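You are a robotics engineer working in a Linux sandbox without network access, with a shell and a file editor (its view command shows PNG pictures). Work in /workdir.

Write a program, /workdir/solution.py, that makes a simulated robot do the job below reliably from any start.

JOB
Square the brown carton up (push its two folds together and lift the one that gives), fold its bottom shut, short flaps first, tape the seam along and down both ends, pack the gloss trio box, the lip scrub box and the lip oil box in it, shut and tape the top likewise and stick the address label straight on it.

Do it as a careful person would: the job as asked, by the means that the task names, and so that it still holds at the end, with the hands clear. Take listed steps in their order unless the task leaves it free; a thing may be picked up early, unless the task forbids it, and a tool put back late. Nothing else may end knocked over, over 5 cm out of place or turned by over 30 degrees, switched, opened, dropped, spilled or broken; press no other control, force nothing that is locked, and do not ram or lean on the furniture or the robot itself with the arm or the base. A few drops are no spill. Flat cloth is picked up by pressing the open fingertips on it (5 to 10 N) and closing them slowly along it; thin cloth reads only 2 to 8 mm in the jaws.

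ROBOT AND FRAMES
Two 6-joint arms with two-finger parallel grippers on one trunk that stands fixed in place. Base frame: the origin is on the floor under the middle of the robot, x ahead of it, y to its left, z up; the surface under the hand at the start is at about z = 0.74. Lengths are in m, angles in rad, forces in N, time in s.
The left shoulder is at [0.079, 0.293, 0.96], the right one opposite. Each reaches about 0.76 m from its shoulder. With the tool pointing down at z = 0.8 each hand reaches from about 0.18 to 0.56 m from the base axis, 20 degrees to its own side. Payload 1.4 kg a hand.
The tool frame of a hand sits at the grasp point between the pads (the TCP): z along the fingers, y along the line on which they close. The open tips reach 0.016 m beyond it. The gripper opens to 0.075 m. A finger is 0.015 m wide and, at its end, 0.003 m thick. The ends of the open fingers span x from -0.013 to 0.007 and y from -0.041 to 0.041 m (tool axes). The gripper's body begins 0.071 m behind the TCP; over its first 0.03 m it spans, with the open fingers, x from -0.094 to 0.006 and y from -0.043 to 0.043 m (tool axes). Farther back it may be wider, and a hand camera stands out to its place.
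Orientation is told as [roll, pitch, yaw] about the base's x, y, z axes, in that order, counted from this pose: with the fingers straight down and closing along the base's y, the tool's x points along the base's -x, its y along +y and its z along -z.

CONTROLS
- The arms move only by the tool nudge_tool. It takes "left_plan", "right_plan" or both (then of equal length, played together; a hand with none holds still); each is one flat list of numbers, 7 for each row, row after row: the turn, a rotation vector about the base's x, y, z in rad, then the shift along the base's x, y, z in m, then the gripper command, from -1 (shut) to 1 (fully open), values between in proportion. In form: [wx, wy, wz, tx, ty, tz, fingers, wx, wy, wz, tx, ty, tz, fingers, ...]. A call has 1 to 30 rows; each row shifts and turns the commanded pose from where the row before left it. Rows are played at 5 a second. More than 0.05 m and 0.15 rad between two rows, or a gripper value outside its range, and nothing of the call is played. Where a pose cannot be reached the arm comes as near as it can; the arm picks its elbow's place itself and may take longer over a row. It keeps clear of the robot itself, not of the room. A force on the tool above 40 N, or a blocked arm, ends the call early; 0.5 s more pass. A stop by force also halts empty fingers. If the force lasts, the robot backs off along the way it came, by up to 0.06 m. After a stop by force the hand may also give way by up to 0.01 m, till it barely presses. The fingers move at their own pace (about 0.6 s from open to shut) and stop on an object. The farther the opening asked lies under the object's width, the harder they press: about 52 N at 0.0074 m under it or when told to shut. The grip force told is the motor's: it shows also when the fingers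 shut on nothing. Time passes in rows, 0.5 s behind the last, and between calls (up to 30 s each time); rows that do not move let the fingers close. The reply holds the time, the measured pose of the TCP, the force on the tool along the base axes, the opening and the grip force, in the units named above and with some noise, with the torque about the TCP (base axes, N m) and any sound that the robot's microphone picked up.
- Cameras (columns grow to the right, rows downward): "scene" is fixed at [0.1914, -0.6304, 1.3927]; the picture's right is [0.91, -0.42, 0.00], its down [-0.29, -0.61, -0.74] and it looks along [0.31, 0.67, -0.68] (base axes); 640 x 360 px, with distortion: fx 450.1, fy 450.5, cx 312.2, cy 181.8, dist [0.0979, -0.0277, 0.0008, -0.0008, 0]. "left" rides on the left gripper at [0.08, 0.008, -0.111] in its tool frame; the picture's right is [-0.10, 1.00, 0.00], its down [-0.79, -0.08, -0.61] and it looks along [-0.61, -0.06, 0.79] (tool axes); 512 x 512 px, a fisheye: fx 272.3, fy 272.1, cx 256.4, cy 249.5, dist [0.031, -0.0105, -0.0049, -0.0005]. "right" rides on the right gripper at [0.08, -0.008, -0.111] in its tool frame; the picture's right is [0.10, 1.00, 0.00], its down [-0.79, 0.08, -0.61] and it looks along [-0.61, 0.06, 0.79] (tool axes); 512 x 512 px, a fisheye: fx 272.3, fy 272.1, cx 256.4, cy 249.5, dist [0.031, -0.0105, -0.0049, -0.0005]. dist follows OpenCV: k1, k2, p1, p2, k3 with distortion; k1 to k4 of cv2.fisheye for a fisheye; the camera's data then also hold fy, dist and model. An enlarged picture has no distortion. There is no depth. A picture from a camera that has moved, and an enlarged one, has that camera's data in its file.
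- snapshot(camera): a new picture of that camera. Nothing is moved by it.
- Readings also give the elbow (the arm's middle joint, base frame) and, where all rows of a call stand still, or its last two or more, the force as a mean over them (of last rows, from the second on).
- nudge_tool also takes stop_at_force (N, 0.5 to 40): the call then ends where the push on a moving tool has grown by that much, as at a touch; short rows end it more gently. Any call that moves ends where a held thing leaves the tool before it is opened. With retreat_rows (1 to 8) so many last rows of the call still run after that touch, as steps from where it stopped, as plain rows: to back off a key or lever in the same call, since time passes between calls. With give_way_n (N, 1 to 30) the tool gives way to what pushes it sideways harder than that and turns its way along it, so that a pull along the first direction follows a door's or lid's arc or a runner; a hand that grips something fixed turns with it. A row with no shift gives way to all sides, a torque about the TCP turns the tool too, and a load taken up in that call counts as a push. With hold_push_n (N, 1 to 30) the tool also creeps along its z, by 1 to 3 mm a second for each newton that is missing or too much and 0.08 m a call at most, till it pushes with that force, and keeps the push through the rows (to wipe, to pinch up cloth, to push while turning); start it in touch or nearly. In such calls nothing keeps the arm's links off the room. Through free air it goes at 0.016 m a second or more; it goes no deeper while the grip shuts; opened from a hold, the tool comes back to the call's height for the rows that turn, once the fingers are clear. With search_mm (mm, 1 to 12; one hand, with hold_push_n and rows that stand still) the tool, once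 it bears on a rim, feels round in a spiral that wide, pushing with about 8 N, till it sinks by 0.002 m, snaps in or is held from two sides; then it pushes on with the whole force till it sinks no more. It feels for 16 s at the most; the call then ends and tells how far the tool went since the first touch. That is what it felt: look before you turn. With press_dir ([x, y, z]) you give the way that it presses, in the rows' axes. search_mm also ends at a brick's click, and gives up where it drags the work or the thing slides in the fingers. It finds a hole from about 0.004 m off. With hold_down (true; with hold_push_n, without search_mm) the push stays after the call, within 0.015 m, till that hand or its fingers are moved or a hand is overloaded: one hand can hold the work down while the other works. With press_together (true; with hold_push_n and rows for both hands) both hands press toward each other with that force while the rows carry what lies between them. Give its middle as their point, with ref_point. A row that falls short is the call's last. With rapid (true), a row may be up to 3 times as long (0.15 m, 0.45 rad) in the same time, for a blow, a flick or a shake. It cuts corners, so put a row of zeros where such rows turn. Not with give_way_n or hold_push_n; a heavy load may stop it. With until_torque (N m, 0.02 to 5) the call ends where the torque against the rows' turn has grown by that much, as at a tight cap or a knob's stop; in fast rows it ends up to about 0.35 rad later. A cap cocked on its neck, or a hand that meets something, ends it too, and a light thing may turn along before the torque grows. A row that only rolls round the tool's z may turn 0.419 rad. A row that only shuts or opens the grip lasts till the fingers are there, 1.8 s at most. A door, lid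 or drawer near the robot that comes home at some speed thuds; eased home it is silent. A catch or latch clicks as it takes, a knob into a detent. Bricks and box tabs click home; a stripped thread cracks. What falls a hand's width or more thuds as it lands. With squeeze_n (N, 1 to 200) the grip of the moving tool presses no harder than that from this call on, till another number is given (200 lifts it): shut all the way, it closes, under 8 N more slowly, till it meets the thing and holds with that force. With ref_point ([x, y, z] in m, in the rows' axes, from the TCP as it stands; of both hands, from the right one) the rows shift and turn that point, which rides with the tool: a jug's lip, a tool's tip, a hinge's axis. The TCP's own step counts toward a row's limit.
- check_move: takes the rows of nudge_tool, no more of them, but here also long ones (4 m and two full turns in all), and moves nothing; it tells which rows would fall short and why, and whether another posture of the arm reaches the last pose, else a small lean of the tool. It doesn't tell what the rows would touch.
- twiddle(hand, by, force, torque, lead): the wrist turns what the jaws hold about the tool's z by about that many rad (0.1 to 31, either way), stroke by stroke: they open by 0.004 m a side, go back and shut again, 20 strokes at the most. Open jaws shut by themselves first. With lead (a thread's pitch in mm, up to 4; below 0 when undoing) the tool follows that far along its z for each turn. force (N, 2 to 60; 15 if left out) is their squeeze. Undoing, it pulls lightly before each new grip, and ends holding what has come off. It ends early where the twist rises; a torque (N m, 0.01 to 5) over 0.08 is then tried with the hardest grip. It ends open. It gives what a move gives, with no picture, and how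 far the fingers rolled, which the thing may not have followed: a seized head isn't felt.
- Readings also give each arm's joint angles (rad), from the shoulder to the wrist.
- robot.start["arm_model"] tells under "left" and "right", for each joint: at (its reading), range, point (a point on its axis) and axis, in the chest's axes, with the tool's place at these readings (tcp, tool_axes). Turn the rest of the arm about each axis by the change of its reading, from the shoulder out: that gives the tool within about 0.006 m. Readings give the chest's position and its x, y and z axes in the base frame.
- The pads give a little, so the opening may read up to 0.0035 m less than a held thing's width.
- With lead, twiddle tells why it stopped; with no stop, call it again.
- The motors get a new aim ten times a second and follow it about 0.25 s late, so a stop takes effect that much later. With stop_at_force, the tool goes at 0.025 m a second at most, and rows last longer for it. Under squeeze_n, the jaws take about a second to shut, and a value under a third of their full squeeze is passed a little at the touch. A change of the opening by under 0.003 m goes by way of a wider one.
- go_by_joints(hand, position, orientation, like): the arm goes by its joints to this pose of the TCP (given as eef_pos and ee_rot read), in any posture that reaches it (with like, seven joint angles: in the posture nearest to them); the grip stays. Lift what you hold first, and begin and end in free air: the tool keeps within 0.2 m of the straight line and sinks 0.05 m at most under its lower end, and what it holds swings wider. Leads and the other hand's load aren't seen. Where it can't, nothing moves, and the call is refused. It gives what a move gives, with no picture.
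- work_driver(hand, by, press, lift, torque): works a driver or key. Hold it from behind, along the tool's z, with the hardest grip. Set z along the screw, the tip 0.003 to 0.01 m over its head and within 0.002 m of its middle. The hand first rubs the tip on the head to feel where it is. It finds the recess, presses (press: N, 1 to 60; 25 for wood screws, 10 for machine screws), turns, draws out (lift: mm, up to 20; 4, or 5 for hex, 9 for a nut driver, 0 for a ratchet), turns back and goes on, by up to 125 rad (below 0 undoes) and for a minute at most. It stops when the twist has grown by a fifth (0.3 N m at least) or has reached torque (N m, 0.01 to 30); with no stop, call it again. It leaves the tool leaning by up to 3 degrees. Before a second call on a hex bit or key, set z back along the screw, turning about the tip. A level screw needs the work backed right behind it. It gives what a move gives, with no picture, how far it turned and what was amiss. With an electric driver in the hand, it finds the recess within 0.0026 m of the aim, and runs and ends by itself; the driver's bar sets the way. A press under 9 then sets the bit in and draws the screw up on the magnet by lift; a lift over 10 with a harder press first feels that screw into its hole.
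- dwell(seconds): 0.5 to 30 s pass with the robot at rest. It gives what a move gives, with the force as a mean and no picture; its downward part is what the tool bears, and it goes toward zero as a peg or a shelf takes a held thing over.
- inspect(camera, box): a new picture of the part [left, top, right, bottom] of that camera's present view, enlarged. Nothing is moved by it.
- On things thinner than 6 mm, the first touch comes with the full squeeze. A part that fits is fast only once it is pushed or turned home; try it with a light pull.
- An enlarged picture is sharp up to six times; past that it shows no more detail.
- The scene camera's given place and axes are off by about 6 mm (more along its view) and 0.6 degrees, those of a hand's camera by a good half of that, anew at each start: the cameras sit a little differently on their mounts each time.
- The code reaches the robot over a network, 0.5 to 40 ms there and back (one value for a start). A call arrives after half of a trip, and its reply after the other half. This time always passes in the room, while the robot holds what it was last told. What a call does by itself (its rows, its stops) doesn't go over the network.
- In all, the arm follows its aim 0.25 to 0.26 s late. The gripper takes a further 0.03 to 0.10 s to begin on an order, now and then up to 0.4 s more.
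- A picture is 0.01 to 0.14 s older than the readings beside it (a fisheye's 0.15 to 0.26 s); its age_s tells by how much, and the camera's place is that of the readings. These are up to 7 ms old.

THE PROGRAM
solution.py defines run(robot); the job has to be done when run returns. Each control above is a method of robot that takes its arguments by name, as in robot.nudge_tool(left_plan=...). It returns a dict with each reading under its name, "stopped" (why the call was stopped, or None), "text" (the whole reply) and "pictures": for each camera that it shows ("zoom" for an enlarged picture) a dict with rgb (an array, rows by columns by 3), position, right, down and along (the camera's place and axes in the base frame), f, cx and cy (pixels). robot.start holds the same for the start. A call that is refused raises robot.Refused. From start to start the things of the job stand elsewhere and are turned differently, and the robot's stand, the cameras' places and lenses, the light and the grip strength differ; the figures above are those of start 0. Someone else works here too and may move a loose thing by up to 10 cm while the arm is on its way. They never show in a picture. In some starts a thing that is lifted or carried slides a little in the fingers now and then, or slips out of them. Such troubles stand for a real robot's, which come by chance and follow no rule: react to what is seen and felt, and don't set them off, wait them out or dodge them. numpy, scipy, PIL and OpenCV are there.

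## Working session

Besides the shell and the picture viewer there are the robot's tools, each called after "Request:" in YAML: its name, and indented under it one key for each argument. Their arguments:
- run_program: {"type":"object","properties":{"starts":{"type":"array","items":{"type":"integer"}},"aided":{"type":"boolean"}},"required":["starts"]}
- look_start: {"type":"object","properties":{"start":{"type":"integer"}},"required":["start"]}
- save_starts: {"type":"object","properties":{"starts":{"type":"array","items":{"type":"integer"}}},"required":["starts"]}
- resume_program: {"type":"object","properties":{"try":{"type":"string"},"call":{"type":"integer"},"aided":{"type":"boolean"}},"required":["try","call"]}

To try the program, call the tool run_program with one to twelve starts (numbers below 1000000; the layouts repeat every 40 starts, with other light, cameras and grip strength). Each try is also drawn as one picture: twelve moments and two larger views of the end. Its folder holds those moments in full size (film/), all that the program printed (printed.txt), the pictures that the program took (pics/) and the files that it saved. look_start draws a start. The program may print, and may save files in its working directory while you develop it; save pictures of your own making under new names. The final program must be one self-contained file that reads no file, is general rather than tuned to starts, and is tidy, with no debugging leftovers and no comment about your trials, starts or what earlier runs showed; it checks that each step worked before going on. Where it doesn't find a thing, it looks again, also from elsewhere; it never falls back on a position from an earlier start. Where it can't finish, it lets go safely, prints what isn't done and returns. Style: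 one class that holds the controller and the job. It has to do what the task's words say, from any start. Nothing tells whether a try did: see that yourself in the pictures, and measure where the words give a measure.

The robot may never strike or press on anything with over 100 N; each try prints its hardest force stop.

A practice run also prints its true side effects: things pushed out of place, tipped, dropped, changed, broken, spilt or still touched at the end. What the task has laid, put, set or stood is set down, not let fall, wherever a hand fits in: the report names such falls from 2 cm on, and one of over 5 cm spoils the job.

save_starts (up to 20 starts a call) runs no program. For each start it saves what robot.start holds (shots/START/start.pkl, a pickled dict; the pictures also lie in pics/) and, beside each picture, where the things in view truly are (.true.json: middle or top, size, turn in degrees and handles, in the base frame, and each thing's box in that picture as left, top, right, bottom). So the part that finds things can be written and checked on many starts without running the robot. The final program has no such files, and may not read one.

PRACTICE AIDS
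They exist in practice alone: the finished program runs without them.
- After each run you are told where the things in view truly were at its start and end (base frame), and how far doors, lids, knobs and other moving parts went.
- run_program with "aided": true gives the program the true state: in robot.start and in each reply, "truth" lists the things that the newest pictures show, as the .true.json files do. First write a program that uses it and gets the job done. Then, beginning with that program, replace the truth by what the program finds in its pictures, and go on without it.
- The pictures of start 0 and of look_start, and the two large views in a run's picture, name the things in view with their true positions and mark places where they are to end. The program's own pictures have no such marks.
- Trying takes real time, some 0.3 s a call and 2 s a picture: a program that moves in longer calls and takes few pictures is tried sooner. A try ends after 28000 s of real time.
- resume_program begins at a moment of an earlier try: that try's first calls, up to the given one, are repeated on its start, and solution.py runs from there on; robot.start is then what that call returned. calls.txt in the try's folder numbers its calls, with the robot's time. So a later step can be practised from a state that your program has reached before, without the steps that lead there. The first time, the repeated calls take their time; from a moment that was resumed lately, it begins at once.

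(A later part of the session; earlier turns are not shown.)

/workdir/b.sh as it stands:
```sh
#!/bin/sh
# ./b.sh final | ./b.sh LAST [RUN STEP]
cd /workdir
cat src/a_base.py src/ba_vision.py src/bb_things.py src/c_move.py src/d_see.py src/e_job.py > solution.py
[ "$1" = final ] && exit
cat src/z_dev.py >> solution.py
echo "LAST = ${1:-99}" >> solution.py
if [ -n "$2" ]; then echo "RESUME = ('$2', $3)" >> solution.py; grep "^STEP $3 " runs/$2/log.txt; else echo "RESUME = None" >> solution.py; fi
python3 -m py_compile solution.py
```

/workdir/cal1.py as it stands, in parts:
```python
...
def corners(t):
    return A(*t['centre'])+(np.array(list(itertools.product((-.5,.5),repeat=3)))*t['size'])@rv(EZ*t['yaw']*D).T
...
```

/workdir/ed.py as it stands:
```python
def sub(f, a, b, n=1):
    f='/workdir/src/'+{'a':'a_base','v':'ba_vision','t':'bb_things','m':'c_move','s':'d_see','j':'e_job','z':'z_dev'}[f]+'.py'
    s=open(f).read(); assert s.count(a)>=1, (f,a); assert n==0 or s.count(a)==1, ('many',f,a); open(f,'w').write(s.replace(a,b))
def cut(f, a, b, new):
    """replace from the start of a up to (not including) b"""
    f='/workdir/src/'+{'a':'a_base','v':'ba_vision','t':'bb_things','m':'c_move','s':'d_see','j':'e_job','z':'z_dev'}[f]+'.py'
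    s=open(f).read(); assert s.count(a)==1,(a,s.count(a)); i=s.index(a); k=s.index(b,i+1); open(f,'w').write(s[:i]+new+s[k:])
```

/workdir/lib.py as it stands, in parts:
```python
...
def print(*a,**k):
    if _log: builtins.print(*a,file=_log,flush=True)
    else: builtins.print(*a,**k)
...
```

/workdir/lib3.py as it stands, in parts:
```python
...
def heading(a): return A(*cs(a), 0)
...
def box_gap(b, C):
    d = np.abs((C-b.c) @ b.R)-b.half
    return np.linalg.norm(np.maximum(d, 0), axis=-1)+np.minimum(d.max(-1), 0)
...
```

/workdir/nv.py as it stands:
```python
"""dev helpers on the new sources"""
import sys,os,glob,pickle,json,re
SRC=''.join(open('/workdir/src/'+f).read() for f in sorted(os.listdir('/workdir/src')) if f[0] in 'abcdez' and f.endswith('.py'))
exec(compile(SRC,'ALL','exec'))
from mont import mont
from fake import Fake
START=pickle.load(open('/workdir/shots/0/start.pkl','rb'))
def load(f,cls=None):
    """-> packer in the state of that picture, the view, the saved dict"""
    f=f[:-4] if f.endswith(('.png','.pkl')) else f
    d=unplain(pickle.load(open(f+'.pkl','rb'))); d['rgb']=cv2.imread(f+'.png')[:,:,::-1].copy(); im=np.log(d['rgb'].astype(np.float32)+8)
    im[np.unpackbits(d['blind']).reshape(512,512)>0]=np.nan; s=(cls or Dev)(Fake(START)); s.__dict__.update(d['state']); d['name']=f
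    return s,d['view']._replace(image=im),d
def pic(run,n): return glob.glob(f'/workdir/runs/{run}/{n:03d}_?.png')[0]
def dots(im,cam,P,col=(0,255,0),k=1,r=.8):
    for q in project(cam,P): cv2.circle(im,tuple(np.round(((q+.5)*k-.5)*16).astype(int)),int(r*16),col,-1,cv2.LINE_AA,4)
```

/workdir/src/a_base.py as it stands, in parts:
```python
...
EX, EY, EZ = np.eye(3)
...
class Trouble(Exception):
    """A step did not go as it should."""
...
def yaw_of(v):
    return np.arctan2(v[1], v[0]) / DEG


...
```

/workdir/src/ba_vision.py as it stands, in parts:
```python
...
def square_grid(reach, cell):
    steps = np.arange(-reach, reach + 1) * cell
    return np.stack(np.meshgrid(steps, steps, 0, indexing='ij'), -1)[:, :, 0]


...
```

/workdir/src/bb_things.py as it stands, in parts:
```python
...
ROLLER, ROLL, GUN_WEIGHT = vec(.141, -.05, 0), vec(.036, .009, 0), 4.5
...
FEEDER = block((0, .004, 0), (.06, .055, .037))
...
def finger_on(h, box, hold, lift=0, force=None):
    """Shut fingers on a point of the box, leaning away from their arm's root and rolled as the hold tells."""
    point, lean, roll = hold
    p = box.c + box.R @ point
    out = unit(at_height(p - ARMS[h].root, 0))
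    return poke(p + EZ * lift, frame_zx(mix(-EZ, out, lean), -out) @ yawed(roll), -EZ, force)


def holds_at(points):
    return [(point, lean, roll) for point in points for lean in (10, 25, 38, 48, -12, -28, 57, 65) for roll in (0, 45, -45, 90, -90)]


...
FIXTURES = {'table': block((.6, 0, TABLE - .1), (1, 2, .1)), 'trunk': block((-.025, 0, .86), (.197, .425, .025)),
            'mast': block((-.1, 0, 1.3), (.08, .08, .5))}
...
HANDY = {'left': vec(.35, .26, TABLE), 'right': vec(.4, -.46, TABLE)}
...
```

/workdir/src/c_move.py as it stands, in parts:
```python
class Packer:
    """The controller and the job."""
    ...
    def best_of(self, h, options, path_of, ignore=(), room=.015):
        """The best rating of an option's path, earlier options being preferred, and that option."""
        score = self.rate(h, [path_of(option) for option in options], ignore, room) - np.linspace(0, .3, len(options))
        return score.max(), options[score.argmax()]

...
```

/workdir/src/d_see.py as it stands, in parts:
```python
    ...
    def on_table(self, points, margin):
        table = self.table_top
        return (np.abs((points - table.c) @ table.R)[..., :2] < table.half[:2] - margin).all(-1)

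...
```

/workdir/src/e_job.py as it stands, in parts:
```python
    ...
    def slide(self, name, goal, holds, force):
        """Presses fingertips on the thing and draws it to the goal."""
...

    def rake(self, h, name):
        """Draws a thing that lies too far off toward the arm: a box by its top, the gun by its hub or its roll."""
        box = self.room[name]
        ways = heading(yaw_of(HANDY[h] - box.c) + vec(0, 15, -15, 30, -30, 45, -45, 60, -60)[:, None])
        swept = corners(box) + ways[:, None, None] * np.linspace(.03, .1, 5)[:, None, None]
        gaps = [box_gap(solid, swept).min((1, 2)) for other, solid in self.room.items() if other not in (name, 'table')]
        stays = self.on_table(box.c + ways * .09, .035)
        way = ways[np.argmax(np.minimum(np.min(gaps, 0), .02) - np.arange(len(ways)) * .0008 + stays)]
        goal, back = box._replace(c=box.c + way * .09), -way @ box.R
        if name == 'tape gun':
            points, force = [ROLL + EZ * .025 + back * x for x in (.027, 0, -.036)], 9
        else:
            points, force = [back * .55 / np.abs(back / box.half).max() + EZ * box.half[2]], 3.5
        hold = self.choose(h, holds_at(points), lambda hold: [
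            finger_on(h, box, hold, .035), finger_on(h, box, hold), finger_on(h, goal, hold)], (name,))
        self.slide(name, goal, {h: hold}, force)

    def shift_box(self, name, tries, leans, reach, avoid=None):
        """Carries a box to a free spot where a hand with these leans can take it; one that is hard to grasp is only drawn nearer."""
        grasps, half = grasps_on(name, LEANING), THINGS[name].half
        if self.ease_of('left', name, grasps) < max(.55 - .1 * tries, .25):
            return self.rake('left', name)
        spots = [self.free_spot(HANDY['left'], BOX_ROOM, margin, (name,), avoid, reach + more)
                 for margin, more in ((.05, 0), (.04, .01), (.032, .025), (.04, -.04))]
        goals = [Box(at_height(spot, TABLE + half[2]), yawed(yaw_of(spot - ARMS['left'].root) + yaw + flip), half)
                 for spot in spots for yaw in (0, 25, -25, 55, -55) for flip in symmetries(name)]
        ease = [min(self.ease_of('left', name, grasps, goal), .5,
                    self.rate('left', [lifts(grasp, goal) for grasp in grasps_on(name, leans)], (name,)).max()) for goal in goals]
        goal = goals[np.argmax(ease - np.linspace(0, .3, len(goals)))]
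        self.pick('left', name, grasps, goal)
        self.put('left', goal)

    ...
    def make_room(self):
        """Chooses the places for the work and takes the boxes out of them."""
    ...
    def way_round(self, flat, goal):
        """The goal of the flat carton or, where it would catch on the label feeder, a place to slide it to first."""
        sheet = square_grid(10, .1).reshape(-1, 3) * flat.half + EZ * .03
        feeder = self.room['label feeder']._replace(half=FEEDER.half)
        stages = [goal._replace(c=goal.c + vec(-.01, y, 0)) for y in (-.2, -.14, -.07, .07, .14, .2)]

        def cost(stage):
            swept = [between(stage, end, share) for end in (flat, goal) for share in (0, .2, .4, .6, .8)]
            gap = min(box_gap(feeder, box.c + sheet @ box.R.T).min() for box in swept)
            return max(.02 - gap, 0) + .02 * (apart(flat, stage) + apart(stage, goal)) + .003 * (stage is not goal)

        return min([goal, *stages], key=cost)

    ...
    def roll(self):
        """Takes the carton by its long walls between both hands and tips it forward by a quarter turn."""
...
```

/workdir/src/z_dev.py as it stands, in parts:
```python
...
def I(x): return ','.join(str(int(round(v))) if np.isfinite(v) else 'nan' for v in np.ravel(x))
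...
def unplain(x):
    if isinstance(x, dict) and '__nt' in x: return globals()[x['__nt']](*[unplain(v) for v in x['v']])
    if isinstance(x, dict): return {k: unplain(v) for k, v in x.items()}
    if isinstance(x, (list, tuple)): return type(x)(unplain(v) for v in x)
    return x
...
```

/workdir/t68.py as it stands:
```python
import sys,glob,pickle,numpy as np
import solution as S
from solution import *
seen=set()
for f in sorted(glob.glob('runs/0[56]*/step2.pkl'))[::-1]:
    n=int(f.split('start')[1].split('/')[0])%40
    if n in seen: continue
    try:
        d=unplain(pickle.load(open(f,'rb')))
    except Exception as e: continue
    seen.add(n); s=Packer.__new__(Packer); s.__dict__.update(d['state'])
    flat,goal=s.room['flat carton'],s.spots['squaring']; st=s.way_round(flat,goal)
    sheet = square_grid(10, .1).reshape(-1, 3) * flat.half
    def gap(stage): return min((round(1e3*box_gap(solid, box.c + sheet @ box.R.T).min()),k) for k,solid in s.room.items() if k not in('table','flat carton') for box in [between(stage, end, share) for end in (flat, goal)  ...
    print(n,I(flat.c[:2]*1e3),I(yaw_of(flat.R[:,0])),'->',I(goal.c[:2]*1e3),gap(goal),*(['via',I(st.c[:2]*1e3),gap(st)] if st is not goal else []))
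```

```bash
cd /workdir; python3 - <<'E'
from ed import *
sub('j',"""        feeder = self.room['label feeder']._replace(half=FEEDER.half)
""","""        solids = self.room['label feeder']._replace(half=FEEDER.half), self.room['leaflet']
""")
sub('j',"gap = min(box_gap(feeder, box.c + sheet @ box.R.T).min() for box in swept)","gap = min(box_gap(solid, box.c + sheet @ box.R.T).min() for solid in solids for box in swept)")
sub('j',"return max(.02 - gap, 0) + .02","return max(.015 - gap, 0) + .02")
sub('j',"where it would catch on the label feeder, a place","where it would catch on something, a place")
cut('j','    def rake(self','    def shift_box(self','''    def rake(self, h, name):
        """Draws a thing that lies too far off toward the arm: a box by its top, the gun by its hub or its roll."""
        box, plans = self.room[name], []
        for reach, aside in product((.09, .05), (0, 15, -15, 30, -30, 45, -45, 60, -60, 75, -75)):
            way = heading(yaw_of(HANDY[h] - box.c) + aside)
            goal, back = box._replace(c=box.c + way * reach), -way @ box.R
            if name == 'tape gun':
                points = [ROLL + EZ * .025 + back * x for x in (.027, 0, -.036)]
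            else:
                points = [back * .55 / np.abs(back / box.half).max() + EZ * box.half[2]]
            score, hold = self.best_of(h, holds_at(points), lambda hold: [
                finger_on(h, box, hold, .035), finger_on(h, box, hold), finger_on(h, goal, hold)], (name,))
            swept = np.linspace(corners(box), corners(goal), 7)[2:] + way * .01
            gap = min(box_gap(solid, swept).min() for other, solid in self.room.items() if other not in (name, 'table'))
            if score > -.45 and self.on_table(goal.c, .035):
                plans.append((min(score, .2) + min(gap, .02) * 30 - .024 * len(plans), goal, hold))
        if not plans:
            raise Trouble(f'the {name} is out of reach')
        _, goal, hold = max(plans, key=lambda plan: plan[0])
        self.slide(name, goal, {h: hold}, 9 if name == 'tape gun' else 3.5)

''')
E
grep -n "leaflet" src/d_see.py; ./b.sh 99; python3 t68.py | sort -n | grep via; V=1 ./dr.sh "6" "9" | grep -v "^  [a-z]"
```

```text
175:        """Finds the table, with the walls and the clutter beside it, and the leaflet."""
180:        c, R, _ = self.seek('leaflet', views, Box(c + R[:, 0] * .14, R @ yawed(-90), half), .16)[0]
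181:        self.room['leaflet'] = moved(block((0, .02, .16), (.23, .025, .17)), c, R @ turn(-34 * DEG * EX))
3 462,-267 -63 -> 280,-70 (-7, 'label feeder') via 270,-140 (5, 'label feeder')
== layout 6
   pick gloss trio box 494,-18 -98
    put 580,240 -7
   spots {'squar': '39,-17', 'short': '39,-1', 'long ': '35,-20', 'packi': '39,0'}
   slide flat carton 332,-288 -152 -> 380,-30 ['-16,0/38/90', '16,9/10/-90'] {'lip scrub box': -2, 'label feeder': -15}
   slide flat carton 380,-30 -90 -> 390,-170 ['-16,0/10/0', '16,0/10/0'] {'lip scrub box': -9}
   pick tape gun 50,-506 -24
    put 71,-520 -21
   pick tape gun 71,-520 -21
    put 71,-520 -21
      ! meet:985 right {'trunk': -13} j 3 13
      ! roll:1726 right {'trunk': -6} j 3 6
      ! roll:1729 right {} j 4 0
      roll -0.1 18 (33, 1, 5) (47, 1, 65)
   pick gloss trio box 580,240 -7
    put 480,180 -16
   pick gloss trio box 480,180 -16
   pick lip scrub box 534,155 -117
    put 510,200 167
   pick lip scrub box 510,200 167
   slide lip oil box 682,16 -44 -> 609,69 ['3,0/48/-90'] {}
   pick lip oil box 609,69 -44
    put 510,200 -13
   pick lip oil box 510,200 -13
   pick tape gun 71,-520 -21
      pair beside_gun:1931 100,11 gap 11
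      ! roll_on:1965 right {'trunk': -8} j 3 1
      ! lay_tape:2011 right {'trunk': -10} j 3 3
      ! lay_tape:2015 right {'trunk': -11} j 3 7
    put 71,-520 -21
   pick tape gun 71,-520 -21
    put 50,-506 -24
      ! label:2139 left {'trunk': -7} j 5 50
   sim 1303 calls 531
== layout 9
   pick gloss trio box 393,40 -165
    put 570,220 171
   pick lip oil box 542,107 -148
    put 590,140 163
   spots {'squar': '40,-14', 'short': '39,-1', 'long ': '35,-10', 'packi': '39,0'}
   slide flat carton 383,-270 -106 -> 400,-140 ['-16,0/10/90', '16,0/10/0'] {'leaflet': -6, 'label feeder': -6}
   pick tape gun 47,-550 -29
      ! roll_on:1965 right {'mast': -7} j 5 35
      ! lay_tape:2011 right {'mast': -11} j 3 30
      ! lay_tape:2015 right {'mast': -23} j 5 34
    put 47,-550 -29
      ! meet:985 right {'trunk': -8} j 3 0
      ! roll:1726 right {'trunk': -16} j 3 -3
      ! roll:1729 right {'trunk': -8} j 3 -2
      roll -0.14 18 (40, 1, 15) (40, -1, 55)
   pick gloss trio box 570,220 171
    put 500,180 165
   pick gloss trio box 500,180 165
   slide lip scrub box 708,58 -84 -> 618,57 ['0,1/48/-90'] {}
   slide lip scrub box 618,57 -84 -> 579,26 ['-1,1/38/45'] {}
   pick lip scrub box 579,26 -84
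    put 500,180 -15
   pick lip scrub box 500,180 -15
   pick lip oil box 590,140 163
    put 520,200 168
   pick lip oil box 520,200 168
   pick tape gun 47,-550 -29
    put 47,-550 -29
   sim 1256 calls 509
```

```bash
cd /workdir; python3 - <<'E'
from ed import *
sub('j',"for end in (flat, goal) for share in (0, .2, .4, .6, .8)]","for end in (flat, goal) for share in np.linspace(0, 1, 7)]")
E
./b.sh 99; python3 t68.py | sort -n | grep via; sed -n '80,120p' dry.py; cat > t69.py <<'E'
from nv import *
ROOMS=pickle.load(open('/workdir/v/rooms.pkl','rb'))
for n in ROOMS:
    s=Packer.__new__(Packer); d=unplain(ROOMS[n]); s.room=dict(FIXTURES); s.room.update(d['room']); s.table_top=d['table_top']; s.spots={}; s.park=lambda n:0
    s.make_room(); flat,goal=s.room['flat carton'],s.spots['squaring']; st=s.way_round(flat,goal)
    sheet = square_grid(10, .1).reshape(-1, 3) * flat.half+EZ*.03
    print(n,I(goal.c[:2]*1e3),I(st.c[:2]*1e3),round(1e3*box_gap(s.room['label feeder']._replace(half=FEEDER.half),goal.c+sheet@goal.R.T).min()))
E
python3 t69.py
```

```text
3 462,-267 -63 -> 280,-70 (-7, 'label feeder') via 270,-140 (5, 'label feeder')
for n in map(int,sys.argv[1:]):
    print('== layout',n); s=Dry(Fake(pickle.load(open(f'shots/{n}/start.pkl','rb')))); s.n=n; s.w=0; s.told=set(); s.work(); print('   sim',round(s.reading['time_s']),'calls',s.robot.n)
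1 410,-140 410,-140 62
3 290,-230 290,-230 88
6 390,-170 390,-170 35
9 400,-140 400,-140 37
13 290,-140 290,-140 76
15 330,-180 330,-180 80
16 450,-140 450,-140 71
21 410,-140 410,-140 70
27 380,-160 380,-160 62
29 400,-190 400,-190 155
33 410,-140 410,-140 104
39 360,-130 360,-130 45
```

```bash
cd /workdir; ./b.sh 99; rm -rf src_064; cp -r src src_064
```

```text
(no output)
```

Request:
run_program:
  starts: [446,449,453,455,472,443,465,468,440,445,448,451]
  aided: true

```text
start 446: the program ran to its end; ended at 1210 s after 726 calls; force stops 0; side effects: none; picture: runs/064_start446/film.png
truly, at the start (base frame, m): brown carton middle [0.402, -0.25, 0.742], turned -152.0 degrees; gloss trio box middle [0.494, -0.018, 0.753], turned -98.0 degrees; brown carton inside top [0.381, -0.211, 0.823], turned -152.0 degrees; lip scrub box middle [0.534, 0.155, 0.76], turned -117.0 degrees; lip oil box middle [0.682, 0.016, 0.756], turned -44.0 degrees; address label middle [0.615, -0.132, 0.815], turned -131.0 degrees; brown carton back bottom flap middle [0.218, -0.246, 0.751], turned to 0.0 degrees (shut 90.0, open 0.0); brown carton front bottom flap middle [0.359, -0.17, 0.742], turned to 0.0 degrees (shut 90.0, open 0.0); brown carton right bottom flap middle [0.193, -0.263, 0.745], turned to -0.0 degrees (shut 90.0, open 0.0); brown carton left bottom flap middle [0.387, -0.159, 0.748], turned to 0.0 degrees (shut 90.0, open 0.0); brown carton back wall middle [0.261, -0.326, 0.751], turned to 178.0 degrees (shut 90.0, open 0.0); brown carton left wall middle [0.429, -0.236, 0.748], turned to 2.0 degrees (shut 90.0, open 0.0); brown carton back top flap middle [0.305, -0.406, 0.751], turned to 0.0 degrees (shut 90.0, open 0.0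); brown carton front top flap middle [0.446, -0.33, 0.742], turned to 0.0 degrees (shut 90.0, open 0.0); brown carton left top flap middle [0.47, -0.312, 0.748], turned to 0.0 degrees (shut 90.0, open 0.0); label feeder middle [0.635, -0.149, 0.777], turned -131.0 degrees
truly, at the end (base frame, m): brown carton middle [0.402, -0.25, 0.742], turned -152.0 degrees; gloss trio box middle [0.494, -0.018, 0.753], turned -98.0 degrees; brown carton inside top [0.381, -0.211, 0.823], turned -152.0 degrees; lip scrub box middle [0.534, 0.155, 0.76], turned -117.0 degrees; lip oil box middle [0.682, 0.016, 0.756], turned -44.0 degrees; address label middle [0.615, -0.132, 0.815], turned -131.0 degrees; brown carton back top flap middle [0.305, -0.406, 0.751], turned to 0.0 degrees (shut 90.0, open 0.0); brown carton back wall middle [0.261, -0.326, 0.751], turned to 178.0 degrees (shut 90.0, open 0.0); brown carton front top flap middle [0.446, -0.33, 0.742], turned to 0.0 degrees (shut 90.0, open 0.0); brown carton back bottom flap middle [0.218, -0.246, 0.751], turned to 0.0 degrees (shut 90.0, open 0.0); brown carton right bottom flap middle [0.193, -0.263, 0.745], turned to -0.0 degrees (shut 90.0, open 0.0); brown carton left top flap middle [0.47, -0.312, 0.748], turned to 0.0 degrees (shut 90.0, open 0.0); brown carton left wall middle [0.429, -0.236, 0.748], turned to 2.0 degrees (shut 90.0, open 0.0); red tape gun middle [0.05, -0.506, 0.769], turned -24.0 degrees; brown carton front bottom flap middle [0.359, -0.17, 0.742], turned to 0.0 degrees (shut 90.0, open 0.0); brown carton left bottom flap middle [0.387, -0.159, 0.748], turned to 0.0 degrees (shut 90.0, open 0.0)
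truly, parts that move: brown carton back bottom flap turns from 90 (shut) to 0 (open) degrees: 0 at the start, 0 to 0 on the way, 0 at the end; brown carton front bottom flap turns from 90 (shut) to 0 (open) degrees: 0 at the start, 0 to 0 on the way, 0 at the end; brown carton right bottom flap turns from 90 (shut) to 0 (open) degrees: -0 at the start, -0 to -0 on the way, -0 at the end; brown carton left bottom flap turns from 90 (shut) to 0 (open) degrees: 0 at the start, 0 to 0 on the way, 0 at the end; brown carton back wall turns from 90 (shut) to 0 (open) degrees: 178 at the start, 178 to 178 on the way, 178 at the end; brown carton left wall turns from 90 (shut) to 0 (open) degrees: 2 at the start, 2 to 2 on the way, 2 at the end; brown carton back top flap turns from 90 (shut) to 0 (open) degrees: 0 at the start, 0 to 0 on the way, 0 at the end; brown carton front top flap turns from 90 (shut) to 0 (open) degrees: 0 at the start, 0 to 0 on the way, 0 at the end
Trying to find the things: the tape gun is not found.
Trying to find the things: the tape gun is not found.
Trying to find the things: the tape gun is not found.
Trying to find the things: the tape gun is not found.
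Trying to find the things: the tape gun is not found.
Trying to find the things: the tape gun is not found.
Trying to find the things: the tape gun is not found.
Not done: find the things; make room; square the carton up; stand the carton bottom up; fold the bottom's short flaps; fold the bottom's long flaps; tape the bottom; turn the carton over; pack the gloss trio box; pack the lip scrub box; pack the lip oil box; fold the top's short flaps; fold the top's long flaps; tape the top; put the tape gun back; stick the label on

start 449: the program ran to its end; ended at 1707 s after 937 calls; force stops 0; side effects: none; picture: runs/064_start449/film.png
truly, at the start (base frame, m): brown carton middle [0.405, -0.193, 0.742], turned -106.0 degrees; gloss trio box middle [0.393, 0.04, 0.753], turned -165.0 degrees; brown carton inside top [0.362, -0.181, 0.823], turned -106.0 degrees; lip scrub box middle [0.708, 0.058, 0.76], turned -84.0 degrees; lip oil box middle [0.542, 0.107, 0.756], turned -148.0 degrees; address label middle [0.63, -0.117, 0.815], turned -135.0 degrees; brown carton front bottom flap middle [0.317, -0.168, 0.742], turned to 0.0 degrees (shut 90.0, open 0.0); brown carton left bottom flap middle [0.329, -0.14, 0.748], turned to 0.0 degrees (shut 90.0, open 0.0); brown carton left wall middle [0.413, -0.164, 0.748], turned to 2.0 degrees (shut 90.0, open 0.0); brown carton back bottom flap middle [0.273, -0.322, 0.751], turned to 0.0 degrees (shut 90.0, open 0.0); brown carton back wall middle [0.361, -0.347, 0.751], turned to 178.0 degrees (shut 90.0, open 0.0); brown carton left top flap middle [0.497, -0.188, 0.748], turned to 0.0 degrees (shut 90.0, open 0.0); brown carton front top flap middle [0.493, -0.218, 0.742], turned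 to 0.0 degrees (shut 90.0, open 0.0); brown carton back top flap middle [0.449, -0.372, 0.751], turned to 0.0 degrees (shut 90.0, open 0.0); label feeder middle [0.648, -0.136, 0.777], turned -135.0 degrees; carton leaflet middle [0.554, -0.551, 0.873], turned -134.0 degrees
truly, at the end (base frame, m): brown carton middle [0.302, 0.005, 0.792], turned 90.0 degrees; gloss trio box middle [0.36, 0.009, 0.76], turned 91.0 degrees; lip scrub box middle [0.707, 0.068, 0.76], turned -85.0 degrees; lip oil box middle [0.577, 0.173, 0.756], turned 176.0 degrees; address label middle [0.63, -0.117, 0.815], turned -135.0 degrees; brown carton back top flap middle [0.472, 0.011, 0.883], turned to -9.2 degrees (shut 90.0, open 0.0); brown carton right top flap middle [0.383, 0.121, 0.88], turned to -1.2 degrees (shut 90.0, open 0.0); brown carton back wall middle [0.466, 0.011, 0.792], turned to 91.7 degrees (shut 90.0, open 0.0); brown carton right wall middle [0.383, 0.12, 0.792], turned to 88.3 degrees (shut 90.0, open 0.0); brown carton left top flap middle [0.385, -0.103, 0.88], turned to 0.8 degrees (shut 90.0, open 0.0); carton leaflet middle [0.554, -0.551, 0.873], turned -134.0 degrees; brown carton front top flap middle [0.291, 0.005, 0.882], turned to -15.4 degrees (shut 90.0, open 0.0); red tape gun middle [0.05, -0.549, 0.769], turned -29.0 degrees; label feeder middle [0.648, -0.136, 0.777], turned -135.0 degrees; brown carton left wall middle [0.385, -0.104, 0.792], turned to 88.3 degrees (shut 90.0, open 0.0); brown carton left bottom flap middle [0.383, -0.063, 0.746], turned to 90.0 degrees (shut 90.0, open 0.0)
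truly, parts that move: brown carton front bottom flap turns from 90 (shut) to 0 (open) degrees: 0 at the start, -1.6 to 90.6 on the way, 90.3 at the end; brown carton left bottom flap turns from 90 (shut) to 0 (open) degrees: 0 at the start, -0.1 to 158.2 on the way, 90 at the end; brown carton left wall turns from 90 (shut) to 0 (open) degrees: 2 at the start, 2 to 130.7 on the way, 88.3 at the end; brown carton back bottom flap turns from 90 (shut) to 0 (open) degrees: 0 at the start, -5.3 to 90.4 on the way, 90.1 at the end; brown carton back wall turns from 90 (shut) to 0 (open) degrees: 178 at the start, 49.3 to 178 on the way, 91.7 at the end; brown carton left top flap turns from 90 (shut) to 0 (open) degrees: 0 at the start, 0 to 1 on the way, 0.8 at the end; brown carton front top flap turns from 90 (shut) to 0 (open) degrees: 0 at the start, -32.8 to 4.9 on the way, -15.4 at the end; brown carton back top flap turns from 90 (shut) to 0 (open) degrees: 0 at the start, -27.1 to 7.7 on the way, -9.2 at the end
Trying to square the carton up: neither fold gives.
Trying to pack the lip scrub box: the lip scrub box does not come within reach.
Trying to pack the lip scrub box: the lip scrub box does not come within reach.
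Trying to pack the lip scrub box: a move was stopped (stopped in row 8 (left hand): the arm was blocked; the commanded pose is now the measured one).
Trying to pack the lip scrub box: an arm cannot follow its way.
Trying to pack the lip scrub box: an arm cannot follow its way.
Trying to pack the lip scrub box: an arm cannot follow its way.
Trying to pack the lip scrub box: a move was stopped (stopped in row 8 (left hand): the arm was blocked; the commanded pose is now the measured one).
Not done: pack the lip scrub box; pack the lip oil box; fold the top's short flaps; fold the top's long flaps; tape the top; put the tape gun back; stick the label on

start 453: the program ran to its end; ended at 1608 s after 774 calls; force stops 0; side effects: none; picture: runs/064_start453/film.png
truly, at the start (base frame, m): brown carton middle [0.342, -0.084, 0.742], turned -121.0 degrees; gloss trio box middle [0.215, 0.161, 0.753], turned 165.0 degrees; brown carton inside top [0.303, -0.061, 0.823], turned -121.0 degrees; lip scrub box middle [0.456, 0.367, 0.76], turned -174.0 degrees; lip oil box middle [0.311, 0.344, 0.756], turned 140.0 degrees; address label middle [0.489, 0.168, 0.815], turned -117.0 degrees; brown carton left bottom flap middle [0.282, -0.013, 0.748], turned to 0.0 degrees (shut 90.0, open 0.0); brown carton front bottom flap middle [0.263, -0.037, 0.742], turned to 0.0 degrees (shut 90.0, open 0.0); brown carton left wall middle [0.357, -0.058, 0.748], turned to 2.0 degrees (shut 90.0, open 0.0); brown carton back bottom flap middle [0.181, -0.174, 0.751], turned to 0.0 degrees (shut 90.0, open 0.0); brown carton left top flap middle [0.432, -0.103, 0.748], turned to 0.0 degrees (shut 90.0, open 0.0); brown carton back wall middle [0.26, -0.221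, 0.751], turned to 178.0 degrees (shut 90.0, open 0.0); brown carton front top flap middle [0.42, -0.131, 0.742], turned to 0.0 degrees (shut 90.0, open 0.0); label feeder middle [0.513, 0.156, 0.777], turned -117.0 degrees; brown carton right wall middle [0.244, -0.247, 0.745], turned to 2.0 degrees (shut 90.0, open 0.0); brown carton back top flap middle [0.338, -0.268, 0.751], turned to 0.0 degrees (shut 90.0, open 0.0)
truly, at the end (base frame, m): brown carton middle [0.38, -0.158, 0.792], turned 148.0 degrees; address label middle [0.437, -0.063, 0.845], turned -123.0 degrees; red tape gun middle [0.346, -0.469, 0.769], turned -5.0 degrees; label feeder middle [0.513, 0.156, 0.777], turned -117.0 degrees; brown carton front top flap middle [0.402, -0.123, 0.843], turned to 90.2 degrees (shut 90.0, open 0.0); brown carton right top flap middle [0.363, -0.049, 0.839], turned to 90.0 degrees (shut 90.0, open 0.0); brown carton right wall middle [0.329, -0.028, 0.792], turned to 89.1 degrees (shut 90.0, open 0.0); brown carton left top flap middle [0.483, -0.127, 0.838], turned to 91.3 degrees (shut 90.0, open 0.0); brown carton back top flap middle [0.444, -0.053, 0.843], turned to 90.3 degrees (shut 90.0, open 0.0); brown carton back wall middle [0.466, -0.018, 0.792], turned to 90.9 degrees (shut 90.0, open 0.0); brown carton left wall middle [0.518, -0.148, 0.792], turned to 89.1 degrees (shut 90.0, open 0.0); brown carton front bottom flap middle [0.402, -0.123, 0.742], turned to 90.0 degrees (shut 90.0, open 0.0); brown carton back bottom flap middle [0.444, -0.053, 0.742], turned to 90.0 degrees (shut 90.0, open 0.0)
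truly, parts that move: brown carton left bottom flap turns from 90 (shut) to 0 (open) degrees: 0 at the start, 0 to 152.5 on the way, 89.7 at the end; brown carton front bottom flap turns from 90 (shut) to 0 (open) degrees: 0 at the start, -0.7 to 90.6 on the way, 90 at the end; brown carton left wall turns from 90 (shut) to 0 (open) degrees: 2 at the start, 2 to 135 on the way, 89.1 at the end; brown carton back bottom flap turns from 90 (shut) to 0 (open) degrees: 0 at the start, -3.4 to 90.6 on the way, 90 at the end; brown carton left top flap turns from 90 (shut) to 0 (open) degrees: 0 at the start, -0.5 to 151.3 on the way, 91.3 at the end; brown carton back wall turns from 90 (shut) to 0 (open) degrees: 178 at the start, 45 to 178 on the way, 90.9 at the end; brown carton front top flap turns from 90 (shut) to 0 (open) degrees: 0 at the start, -27.9 to 90.4 on the way, 90.2 at the end; brown carton right wall turns from 90 (shut) to 0 (open) degrees: 2 at the start, 2 to 135 on the way, 89.1 at the end
Trying to tape the bottom: a move was stopped (stopped in row 22 (right hand): the held thing left the tool; the commanded pose is now the measured one).

start 455: the program ran to its end; ended at 1628 s after 757 calls; force stops 0; side effects: none; picture: runs/064_start455/film.png
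truly, at the start (base frame, m): brown carton middle [0.325, -0.1, 0.742], turned -110.0 degrees; gloss trio box middle [0.364, 0.096, 0.753], turned 31.0 degrees; brown carton inside top [0.283, -0.085, 0.823], turned -110.0 degrees; lip scrub box middle [0.436, 0.308, 0.76], turned -126.0 degrees; lip oil box middle [0.268, 0.234, 0.756], turned -141.0 degrees; address label middle [0.484, 0.148, 0.815], turned -96.0 degrees; brown carton left wall middle [0.335, -0.072, 0.748], turned to 2.0 degrees (shut 90.0, open 0.0); brown carton left bottom flap middle [0.253, -0.042, 0.748], turned to 0.0 degrees (shut 90.0, open 0.0); brown carton left top flap middle [0.417, -0.101, 0.748], turned to 0.0 degrees (shut 90.0, open 0.0); brown carton front bottom flap middle [0.239, -0.069, 0.742], turned to 0.0 degrees (shut 90.0, open 0.0); brown carton front top flap middle [0.411, -0.131, 0.742], turned to 0.0 degrees (shut 90.0, open 0.0); label feeder middle [0.51, 0.145, 0.777], turned -96.0 degrees; brown carton back wall middle [0.271, -0.25, 0.751], turned to 178.0 degrees (shut 90.0, open 0.0); brown carton back bottom flap middle [0.185, -0.22, 0.751], turned to 0.0 degrees (shut 90.0, open 0.0); brown carton back top flap middle [0.357, -0.281, 0.751], turned to 0.0 degrees (shut 90.0, open 0.0); brown carton right wall middle [0.261, -0.279, 0.745], turned to 2.0 degrees (shut 90.0, open 0.0)
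truly, at the end (base frame, m): brown carton middle [0.38, -0.167, 0.792], turned 148.0 degrees; address label middle [0.44, -0.063, 0.845], turned -122.0 degrees; red tape gun middle [0.37, -0.486, 0.769], turned 0.0 degrees; label feeder middle [0.51, 0.145, 0.777], turned -96.0 degrees; brown carton front top flap middle [0.402, -0.133, 0.843], turned to 90.1 degrees (shut 90.0, open 0.0); brown carton left top flap middle [0.481, -0.136, 0.839], turned to 90.6 degrees (shut 90.0, open 0.0); brown carton right top flap middle [0.362, -0.057, 0.838], turned to 91.0 degrees (shut 90.0, open 0.0); brown carton right wall middle [0.327, -0.037, 0.792], turned to 88.0 degrees (shut 90.0, open 0.0); brown carton back top flap middle [0.441, -0.06, 0.843], turned to 90.3 degrees (shut 90.0, open 0.0); brown carton left wall middle [0.516, -0.156, 0.792], turned to 88.0 degrees (shut 90.0, open 0.0); brown carton back wall middle [0.463, -0.026, 0.792], turned to 92.0 degrees (shut 90.0, open 0.0)
truly, parts that move: brown carton left wall turns from 90 (shut) to 0 (open) degrees: 2 at the start, 2 to 135 on the way, 88 at the end; brown carton left bottom flap turns from 90 (shut) to 0 (open) degrees: 0 at the start, -0.8 to 149.4 on the way, 89.7 at the end; brown carton left top flap turns from 90 (shut) to 0 (open) degrees: 0 at the start, -0.8 to 149.6 on the way, 90.6 at the end; brown carton front bottom flap turns from 90 (shut) to 0 (open) degrees: 0 at the start, -1.9 to 90.4 on the way, 90 at the end; brown carton front top flap turns from 90 (shut) to 0 (open) degrees: 0 at the start, -28.9 to 90.4 on the way, 90.1 at the end; brown carton back wall turns from 90 (shut) to 0 (open) degrees: 178 at the start, 45 to 178 on the way, 92 at the end; brown carton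 back bottom flap turns from 90 (shut) to 0 (open) degrees: 0 at the start, -4.7 to 90.4 on the way, 90 at the end; brown carton back top flap turns from 90 (shut) to 0 (open) degrees: 0 at the start, -31.5 to 90.4 on the way, 90.3 at the end
Trying to stand the carton bottom up: an arm cannot follow its way.

start 472: the program ran to its end; ended at 1453 s after 700 calls; force stops 0; side effects: none; picture: runs/064_start472/film.png
truly, at the start (base frame, m): brown carton middle [0.426, -0.178, 0.742], turned -88.0 degrees; gloss trio box middle [0.364, 0.21, 0.753], turned -72.0 degrees; brown carton inside top [0.381, -0.18, 0.823], turned -88.0 degrees; lip scrub box middle [0.316, 0.036, 0.76], turned 121.0 degrees; lip oil box middle [0.49, 0.013, 0.756], turned -89.0 degrees; address label middle [0.592, 0.149, 0.815], turned -108.0 degrees; brown carton left bottom flap middle [0.338, -0.151, 0.748], turned to 0.0 degrees (shut 90.0, open 0.0); brown carton front bottom flap middle [0.335, -0.181, 0.742], turned to 0.0 degrees (shut 90.0, open 0.0); brown carton left wall middle [0.425, -0.148, 0.748], turned to 2.0 degrees (shut 90.0, open 0.0); brown carton back bottom flap middle [0.34, -0.341, 0.751], turned to 0.0 degrees (shut 90.0, open 0.0); brown carton right bottom flap middle [0.345, -0.371, 0.745], turned to -0.0 degrees (shut 90.0, open 0.0); brown carton back wall middle [0.431, -0.338, 0.751], turned to 178.0 degrees (shut 90.0, open 0.0); brown carton left top flap middle [0.512, -0.145, 0.748], turned to 0.0 degrees (shut 90.0, open 0.0); label feeder middle [0.617, 0.141, 0.777], turned -108.0 degrees; brown carton front top flap middle [0.517, -0.175, 0.742], turned to 0.0 degrees (shut 90.0, open 0.0); brown carton right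 wall middle [0.432, -0.368, 0.745], turned to 2.0 degrees (shut 90.0, open 0.0)
truly, at the end (base frame, m): brown carton middle [0.379, -0.127, 0.792], turned 148.0 degrees; address label middle [0.436, -0.026, 0.845], turned -123.0 degrees; red tape gun middle [0.481, -0.553, 0.769], turned 21.0 degrees; brown carton right top flap middle [0.361, -0.018, 0.837], turned to 92.7 degrees (shut 90.0, open 0.0); brown carton right wall middle [0.326, 0.003, 0.792], turned to 88.1 degrees (shut 90.0, open 0.0); brown carton back top flap middle [0.441, -0.021, 0.843], turned to 90.4 degrees (shut 90.0, open 0.0); brown carton front top flap middle [0.401, -0.093, 0.843], turned to 90.4 degrees (shut 90.0, open 0.0); brown carton back wall middle [0.462, 0.013, 0.792], turned to 91.9 degrees (shut 90.0, open 0.0); brown carton left top flap middle [0.48, -0.096, 0.836], turned to 94.5 degrees (shut 90.0, open 0.0); label feeder middle [0.617, 0.141, 0.777], turned -108.0 degrees; brown carton left wall middle [0.515, -0.117, 0.792], turned to 88.1 degrees (shut 90.0, open 0.0)
truly, parts that move: brown carton left bottom flap turns from 90 (shut) to 0 (open) degrees: 0 at the start, 0 to 157.2 on the way, 89.7 at the end; brown carton front bottom flap turns from 90 (shut) to 0 (open) degrees: 0 at the start, -1.2 to 90.6 on the way, 90 at the end; brown carton left wall turns from 90 (shut) to 0 (open) degrees: 2 at the start, 2 to 135 on the way, 88.1 at the end; brown carton back bottom flap turns from 90 (shut) to 0 (open) degrees: 0 at the start, -4 to 90.4 on the way, 90 at the end; brown carton right bottom flap turns from 90 (shut) to 0 (open) degrees: -0 at the start, -0 to 154.1 on the way, 89.7 at the end; brown carton back wall turns from 90 (shut) to 0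 (open) degrees: 178 at the start, 45 to 178 on the way, 91.9 at the end; brown carton left top flap turns from 90 (shut) to 0 (open) degrees: 0 at the start, -1 to 155.7 on the way, 94.5 at the end; brown carton front top flap turns from 90 (shut) to 0 (open) degrees: 0 at the start, -35.1 to 90.6 on the way, 90.4 at the end

start 443: the program ran to its end; ended at 1833 s after 898 calls; force stops 0; side effects: none; picture: runs/064_start443/film.png
truly, at the start (base frame, m): brown carton middle [0.43, -0.187, 0.742], turned -63.0 degrees; gloss trio box middle [0.305, 0.0, 0.753], turned 30.0 degrees; brown carton inside top [0.391, -0.207, 0.823], turned -63.0 degrees; lip scrub box middle [0.507, 0.222, 0.76], turned 118.0 degrees; lip oil box middle [0.195, 0.151, 0.756], turned -105.0 degrees; address label middle [0.486, 0.099, 0.815], turned -94.0 degrees; brown carton left bottom flap middle [0.339, -0.2, 0.748], turned to 0.0 degrees (shut 90.0, open 0.0); brown carton front bottom flap middle [0.349, -0.229, 0.742], turned to 0.0 degrees (shut 90.0, open 0.0); brown carton left wall middle [0.417, -0.16, 0.748], turned to 2.0 degrees (shut 90.0, open 0.0); brown carton back bottom flap middle [0.423, -0.371, 0.751], turned to 0.0 degrees (shut 90.0, open 0.0); brown carton left top flap middle [0.494, -0.12, 0.748], turned to 0.0 degrees (shut 90.0, open 0.0); brown carton back wall middle [0.504, -0.329, 0.751], turned to 178.0 degrees (shut 90.0, open 0.0); brown carton front top flap middle [0.512, -0.145, 0.742], turned to 0.0 degrees (shut 90.0, open 0.0); brown carton back top flap middle [0.585, -0.287, 0.751], turned to 0.0 degrees (shut 90.0, open 0.0); label feeder middle [0.512, 0.097, 0.777], turned -94.0 degrees; red tape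 gun middle [0.333, -0.558, 0.769], turned 9.0 degrees
truly, at the end (base frame, m): brown carton middle [0.378, -0.229, 0.792], turned 148.0 degrees; address label middle [0.442, -0.13, 0.845], turned -122.0 degrees; brown carton front top flap middle [0.399, -0.194, 0.843], turned to 90.3 degrees (shut 90.0, open 0.0); red tape gun middle [0.346, -0.554, 0.769], turned 8.0 degrees; brown carton left top flap middle [0.479, -0.197, 0.838], turned to 91.5 degrees (shut 90.0, open 0.0); brown carton right top flap middle [0.36, -0.119, 0.839], turned to 90.8 degrees (shut 90.0, open 0.0); brown carton back top flap middle [0.44, -0.122, 0.843], turned to 90.3 degrees (shut 90.0, open 0.0); brown carton left wall middle [0.514, -0.217, 0.792], turned to 88.4 degrees (shut 90.0, open 0.0); label feeder middle [0.512, 0.097, 0.777], turned -94.0 degrees; brown carton right wall middle [0.325, -0.099, 0.792], turned to 88.4 degrees (shut 90.0, open 0.0); brown carton back wall middle [0.461, -0.088, 0.792], turned to 91.6 degrees (shut 90.0, open 0.0)
truly, parts that move: brown carton left bottom flap turns from 90 (shut) to 0 (open) degrees: 0 at the start, -0.9 to 150.1 on the way, 89.7 at the end; brown carton front bottom flap turns from 90 (shut) to 0 (open) degrees: 0 at the start, -29.2 to 90.3 on the way, 90 at the end; brown carton left wall turns from 90 (shut) to 0 (open) degrees: 2 at the start, 2 to 135 on the way, 88.4 at the end; brown carton back bottom flap turns from 90 (shut) to 0 (open) degrees: 0 at the start, -32 to 90.3 on the way, 90 at the end; brown carton left top flap turns from 90 (shut) to 0 (open) degrees: 0 at the start, -1.5 to 151.1 on the way, 91.5 at the end; brown carton back wall turns from 90 (shut) to 0 (open) degrees: 178 at the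 start, 45 to 178 on the way, 91.6 at the end; brown carton front top flap turns from 90 (shut) to 0 (open) degrees: 0 at the start, -28.4 to 90.4 on the way, 90.3 at the end; brown carton back top flap turns from 90 (shut) to 0 (open) degrees: 0 at the start, -31.7 to 90.4 on the way, 90.3 at the end
Trying to square the carton up: a hand has slipped off its fold.
Trying to tape the bottom: a move was stopped (stopped in row 24 (right hand): the held thing left the tool; the commanded pose is now the measured one).

start 465: the program ran to its end; ended at 1744 s after 856 calls; force stops 1, the hardest at 40 N; side effects: none; picture: runs/064_start465/film.png
truly, at the start (base frame, m): gloss trio box middle [0.346, 0.186, 0.753], turned -108.0 degrees; brown carton inside top [0.516, -0.149, 0.823], turned -109.0 degrees; lip scrub box middle [0.508, 0.306, 0.76], turned -149.0 degrees; lip oil box middle [0.493, 0.09, 0.756], turned -104.0 degrees; address label middle [0.635, 0.208, 0.815], turned -99.0 degrees; brown carton front bottom flap middle [0.471, -0.134, 0.742], turned to 0.0 degrees (shut 90.0, open 0.0); brown carton left bottom flap middle [0.485, -0.106, 0.748], turned to 0.0 degrees (shut 90.0, open 0.0); brown carton back bottom flap middle [0.42, -0.285, 0.751], turned to 0.0 degrees (shut 90.0, open 0.0); brown carton right bottom flap middle [0.414, -0.315, 0.745], turned to -0.0 degrees (shut 90.0, open 0.0); brown carton left wall middle [0.567, -0.134, 0.748], turned to 2.0 degrees (shut 90.0, open 0.0); brown carton back wall middle [0.507, -0.314, 0.751], turned to 178.0 degrees (shut 90.0, open 0.0); brown carton right wall middle [0.497, -0.343, 0.745], turned to 2.0 degrees (shut 90.0, open 0.0); brown carton left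 top flap middle [0.65, -0.162, 0.748], turned to 0.0 degrees (shut 90.0, open 0.0); brown carton front top flap middle [0.644, -0.192, 0.742], turned to 0.0 degrees (shut 90.0, open 0.0); label feeder middle [0.661, 0.204, 0.777], turned -99.0 degrees; brown carton back top flap middle [0.593, -0.344, 0.751], turned to 0.0 degrees (shut 90.0, open 0.0)
truly, at the end (base frame, m): brown carton middle [0.392, -0.097, 0.792], turned 144.0 degrees; address label middle [0.458, -0.003, 0.845], turned -125.0 degrees; brown carton right wall middle [0.349, 0.036, 0.792], turned to 89.5 degrees (shut 90.0, open 0.0); brown carton back top flap middle [0.463, 0.004, 0.843], turned to 90.3 degrees (shut 90.0, open 0.0); brown carton back wall middle [0.487, 0.037, 0.792], turned to 90.5 degrees (shut 90.0, open 0.0); red tape gun middle [0.505, -0.553, 0.769], turned -14.0 degrees; brown carton front top flap middle [0.416, -0.064, 0.843], turned to 90.3 degrees (shut 90.0, open 0.0); label feeder middle [0.661, 0.204, 0.777], turned -99.0 degrees; brown carton left top flap middle [0.497, -0.072, 0.839], turned to 90.0 degrees (shut 90.0, open 0.0); brown carton left wall middle [0.53, -0.096, 0.792], turned to 89.5 degrees (shut 90.0, open 0.0)
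truly, parts that move: brown carton front bottom flap turns from 90 (shut) to 0 (open) degrees: 0 at the start, -1.9 to 90.4 on the way, 90 at the end; brown carton left bottom flap turns from 90 (shut) to 0 (open) degrees: 0 at the start, 0 to 155.7 on the way, 89.7 at the end; brown carton back bottom flap turns from 90 (shut) to 0 (open) degrees: 0 at the start, -5.5 to 90.4 on the way, 90 at the end; brown carton right bottom flap turns from 90 (shut) to 0 (open) degrees: -0 at the start, -0 to 154 on the way, 89.7 at the end; brown carton left wall turns from 90 (shut) to 0 (open) degrees: 2 at the start, 2 to 132 on the way, 89.5 at the end; brown carton back wall turns from 90 (shut) to 0 (open) degrees: 178 at the start, 48 to 178 on the way, 90.5 at the end; brown carton right wall turns from 90 (shut) to 0 (open) degrees: 2 at the start, 2 to 132 on the way, 89.5 at the end; brown carton left top flap turns from 90 (shut) to 0 (open) degrees: 0 at the start, -0.6 to 137.1 on the way, 90 at the end
Trying to tape the top: a move was stopped (stopped in row 2 (left hand): the force on the tool passed its limit at 40 N (the readings are from after the stop); the commanded pose is now the measured one).

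start 468: the program ran to its end; ended at 1825 s after 904 calls; force stops 1, the hardest at 40 N; side effects: none; picture: runs/064_start468/film.png
truly, at the start (base frame, m): brown carton middle [0.486, -0.142, 0.742], turned -78.0 degrees; gloss trio box middle [0.347, 0.011, 0.753], turned -84.0 degrees; brown carton inside top [0.442, -0.151, 0.823], turned -78.0 degrees; lip scrub box middle [0.488, 0.105, 0.76], turned -94.0 degrees; lip oil box middle [0.376, 0.152, 0.756], turned 118.0 degrees; address label middle [0.589, 0.131, 0.815], turned -105.0 degrees; brown carton left bottom flap middle [0.394, -0.131, 0.748], turned to 0.0 degrees (shut 90.0, open 0.0); brown carton front bottom flap middle [0.397, -0.161, 0.742], turned to 0.0 degrees (shut 90.0, open 0.0); brown carton left wall middle [0.479, -0.112, 0.748], turned to 2.0 degrees (shut 90.0, open 0.0); brown carton back bottom flap middle [0.431, -0.317, 0.751], turned to 0.0 degrees (shut 90.0, open 0.0); brown carton right bottom flap middle [0.441, -0.346, 0.745], turned to -0.0 degrees (shut 90.0, open 0.0); brown carton back wall middle [0.52, -0.298, 0.751], turned to 178.0 degrees (shut 90.0, open 0.0); brown carton left top flap middle [0.565, -0.094, 0.748], turned to 0.0 degrees (shut 90.0, open 0.0); brown carton front top flap middle [0.575, -0.122, 0.742], turned to 0.0 degrees (shut 90.0, open 0.0); brown carton back top flap middle [0.609, -0.278, 0.751], turned to 0.0 degrees (shut 90.0, open 0.0); brown carton right top flap middle [0.612, -0.309, 0.745], turned to -0.0 degrees (shut 90.0, open 0.0)
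truly, at the end (base frame, m): brown carton middle [0.405, -0.161, 0.792], turned 151.0 degrees; address label middle [0.459, -0.054, 0.845], turned -119.0 degrees; red tape gun middle [0.5, -0.483, 0.769], turned 15.0 degrees; brown carton front top flap middle [0.425, -0.126, 0.843], turned to 90.1 degrees (shut 90.0, open 0.0); brown carton right top flap middle [0.381, -0.053, 0.839], turned to 90.1 degrees (shut 90.0, open 0.0); brown carton left top flap middle [0.504, -0.124, 0.839], turned to 90.3 degrees (shut 90.0, open 0.0); brown carton right wall middle [0.344, -0.034, 0.792], turned to 88.1 degrees (shut 90.0, open 0.0); brown carton back top flap middle [0.46, -0.051, 0.843], turned to 90.3 degrees (shut 90.0, open 0.0); brown carton back wall middle [0.48, -0.016, 0.792], turned to 91.9 degrees (shut 90.0, open 0.0); brown carton front bottom flap middle [0.425, -0.126, 0.742], turned to 90.0 degrees (shut 90.0, open 0.0); label feeder middle [0.615, 0.124, 0.777], turned -105.0 degrees; brown carton left wall middle [0.54, -0.142, 0.792], turned to 88.1 degrees (shut 90.0, open 0.0); brown carton back bottom flap middle [0.46, -0.051, 0.742], turned to 90.0 degrees (shut 90.0, open 0.0)
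truly, parts that move: brown carton left bottom flap turns from 90 (shut) to 0 (open) degrees: 0 at the start, -0.1 to 153 on the way, 89.7 at the end; brown carton front bottom flap turns from 90 (shut) to 0 (open) degrees: 0 at the start, 0 to 90.5 on the way, 90 at the end; brown carton left wall turns from 90 (shut) to 0 (open) degrees: 2 at the start, 2 to 135 on the way, 88.1 at the end; brown carton back bottom flap turns from 90 (shut) to 0 (open) degrees: 0 at the start, -4.3 to 90.4 on the way, 90 at the end; brown carton right bottom flap turns from 90 (shut) to 0 (open) degrees: -0 at the start, -0 to 154.2 on the way, 89.7 at the end; brown carton back wall turns from 90 (shut) to 0 (open) degrees: 178 at the start, 45 to 178 on the way, 91.9 at the end; brown carton left top flap turns from 90 (shut) to 0 (open) degrees: 0 at the start, -1 to 149.3 on the way, 90.3 at the end; brown carton front top flap turns from 90 (shut) to 0 (open) degrees: 0 at the start, -30.8 to 90.3 on the way, 90.1 at the end
Trying to square the carton up: a move was stopped (stopped in row 3 (left hand): the arm was blocked (hand on something outside); the commanded pose is now the measured one).
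Trying to tape the bottom: a move was stopped (stopped in row 2 (left hand): the force on the tool passed its limit at 40 N (the readings are from after the stop); the commanded pose is now the measured one).

start 440: the program ran to its end; ended at 1708 s after 811 calls; force stops 0; side effects: none; picture: runs/064_start440/film.png
truly, at the start (base frame, m): brown carton middle [0.449, -0.05, 0.742], turned -96.0 degrees; gloss trio box middle [0.356, 0.224, 0.753], turned 102.0 degrees; brown carton inside top [0.404, -0.046, 0.823], turned -96.0 degrees; lip scrub box middle [0.492, 0.42, 0.76], turned 102.0 degrees; lip oil box middle [0.598, 0.069, 0.756], turned -23.0 degrees; address label middle [0.602, 0.258, 0.815], turned -55.0 degrees; brown carton left bottom flap middle [0.365, -0.012, 0.748], turned to 0.0 degrees (shut 90.0, open 0.0); brown carton front bottom flap middle [0.358, -0.042, 0.742], turned to 0.0 degrees (shut 90.0, open 0.0); brown carton back bottom flap middle [0.342, -0.201, 0.751], turned to 0.0 degrees (shut 90.0, open 0.0); brown carton left wall middle [0.452, -0.02, 0.748], turned to 2.0 degrees (shut 90.0, open 0.0); brown carton right bottom flap middle [0.343, -0.231, 0.745], turned to -0.0 degrees (shut 90.0, open 0.0); brown carton back wall middle [0.433, -0.21, 0.751], turned to 178.0 degrees (shut 90.0, open 0.0); label feeder middle [0.623, 0.273, 0.777], turned -55.0 degrees; brown carton right wall middle [0.43, -0.24, 0.745], turned to 2.0 degrees (shut 90.0, open 0.0); brown carton left top flap middle [0.539, -0.029, 0.748], turned to 0.0 degrees (shut 90.0, open 0.0); brown carton front top flap middle [0.54, -0.059, 0.742], turned to 0.0 degrees (shut 90.0, open 0.0)
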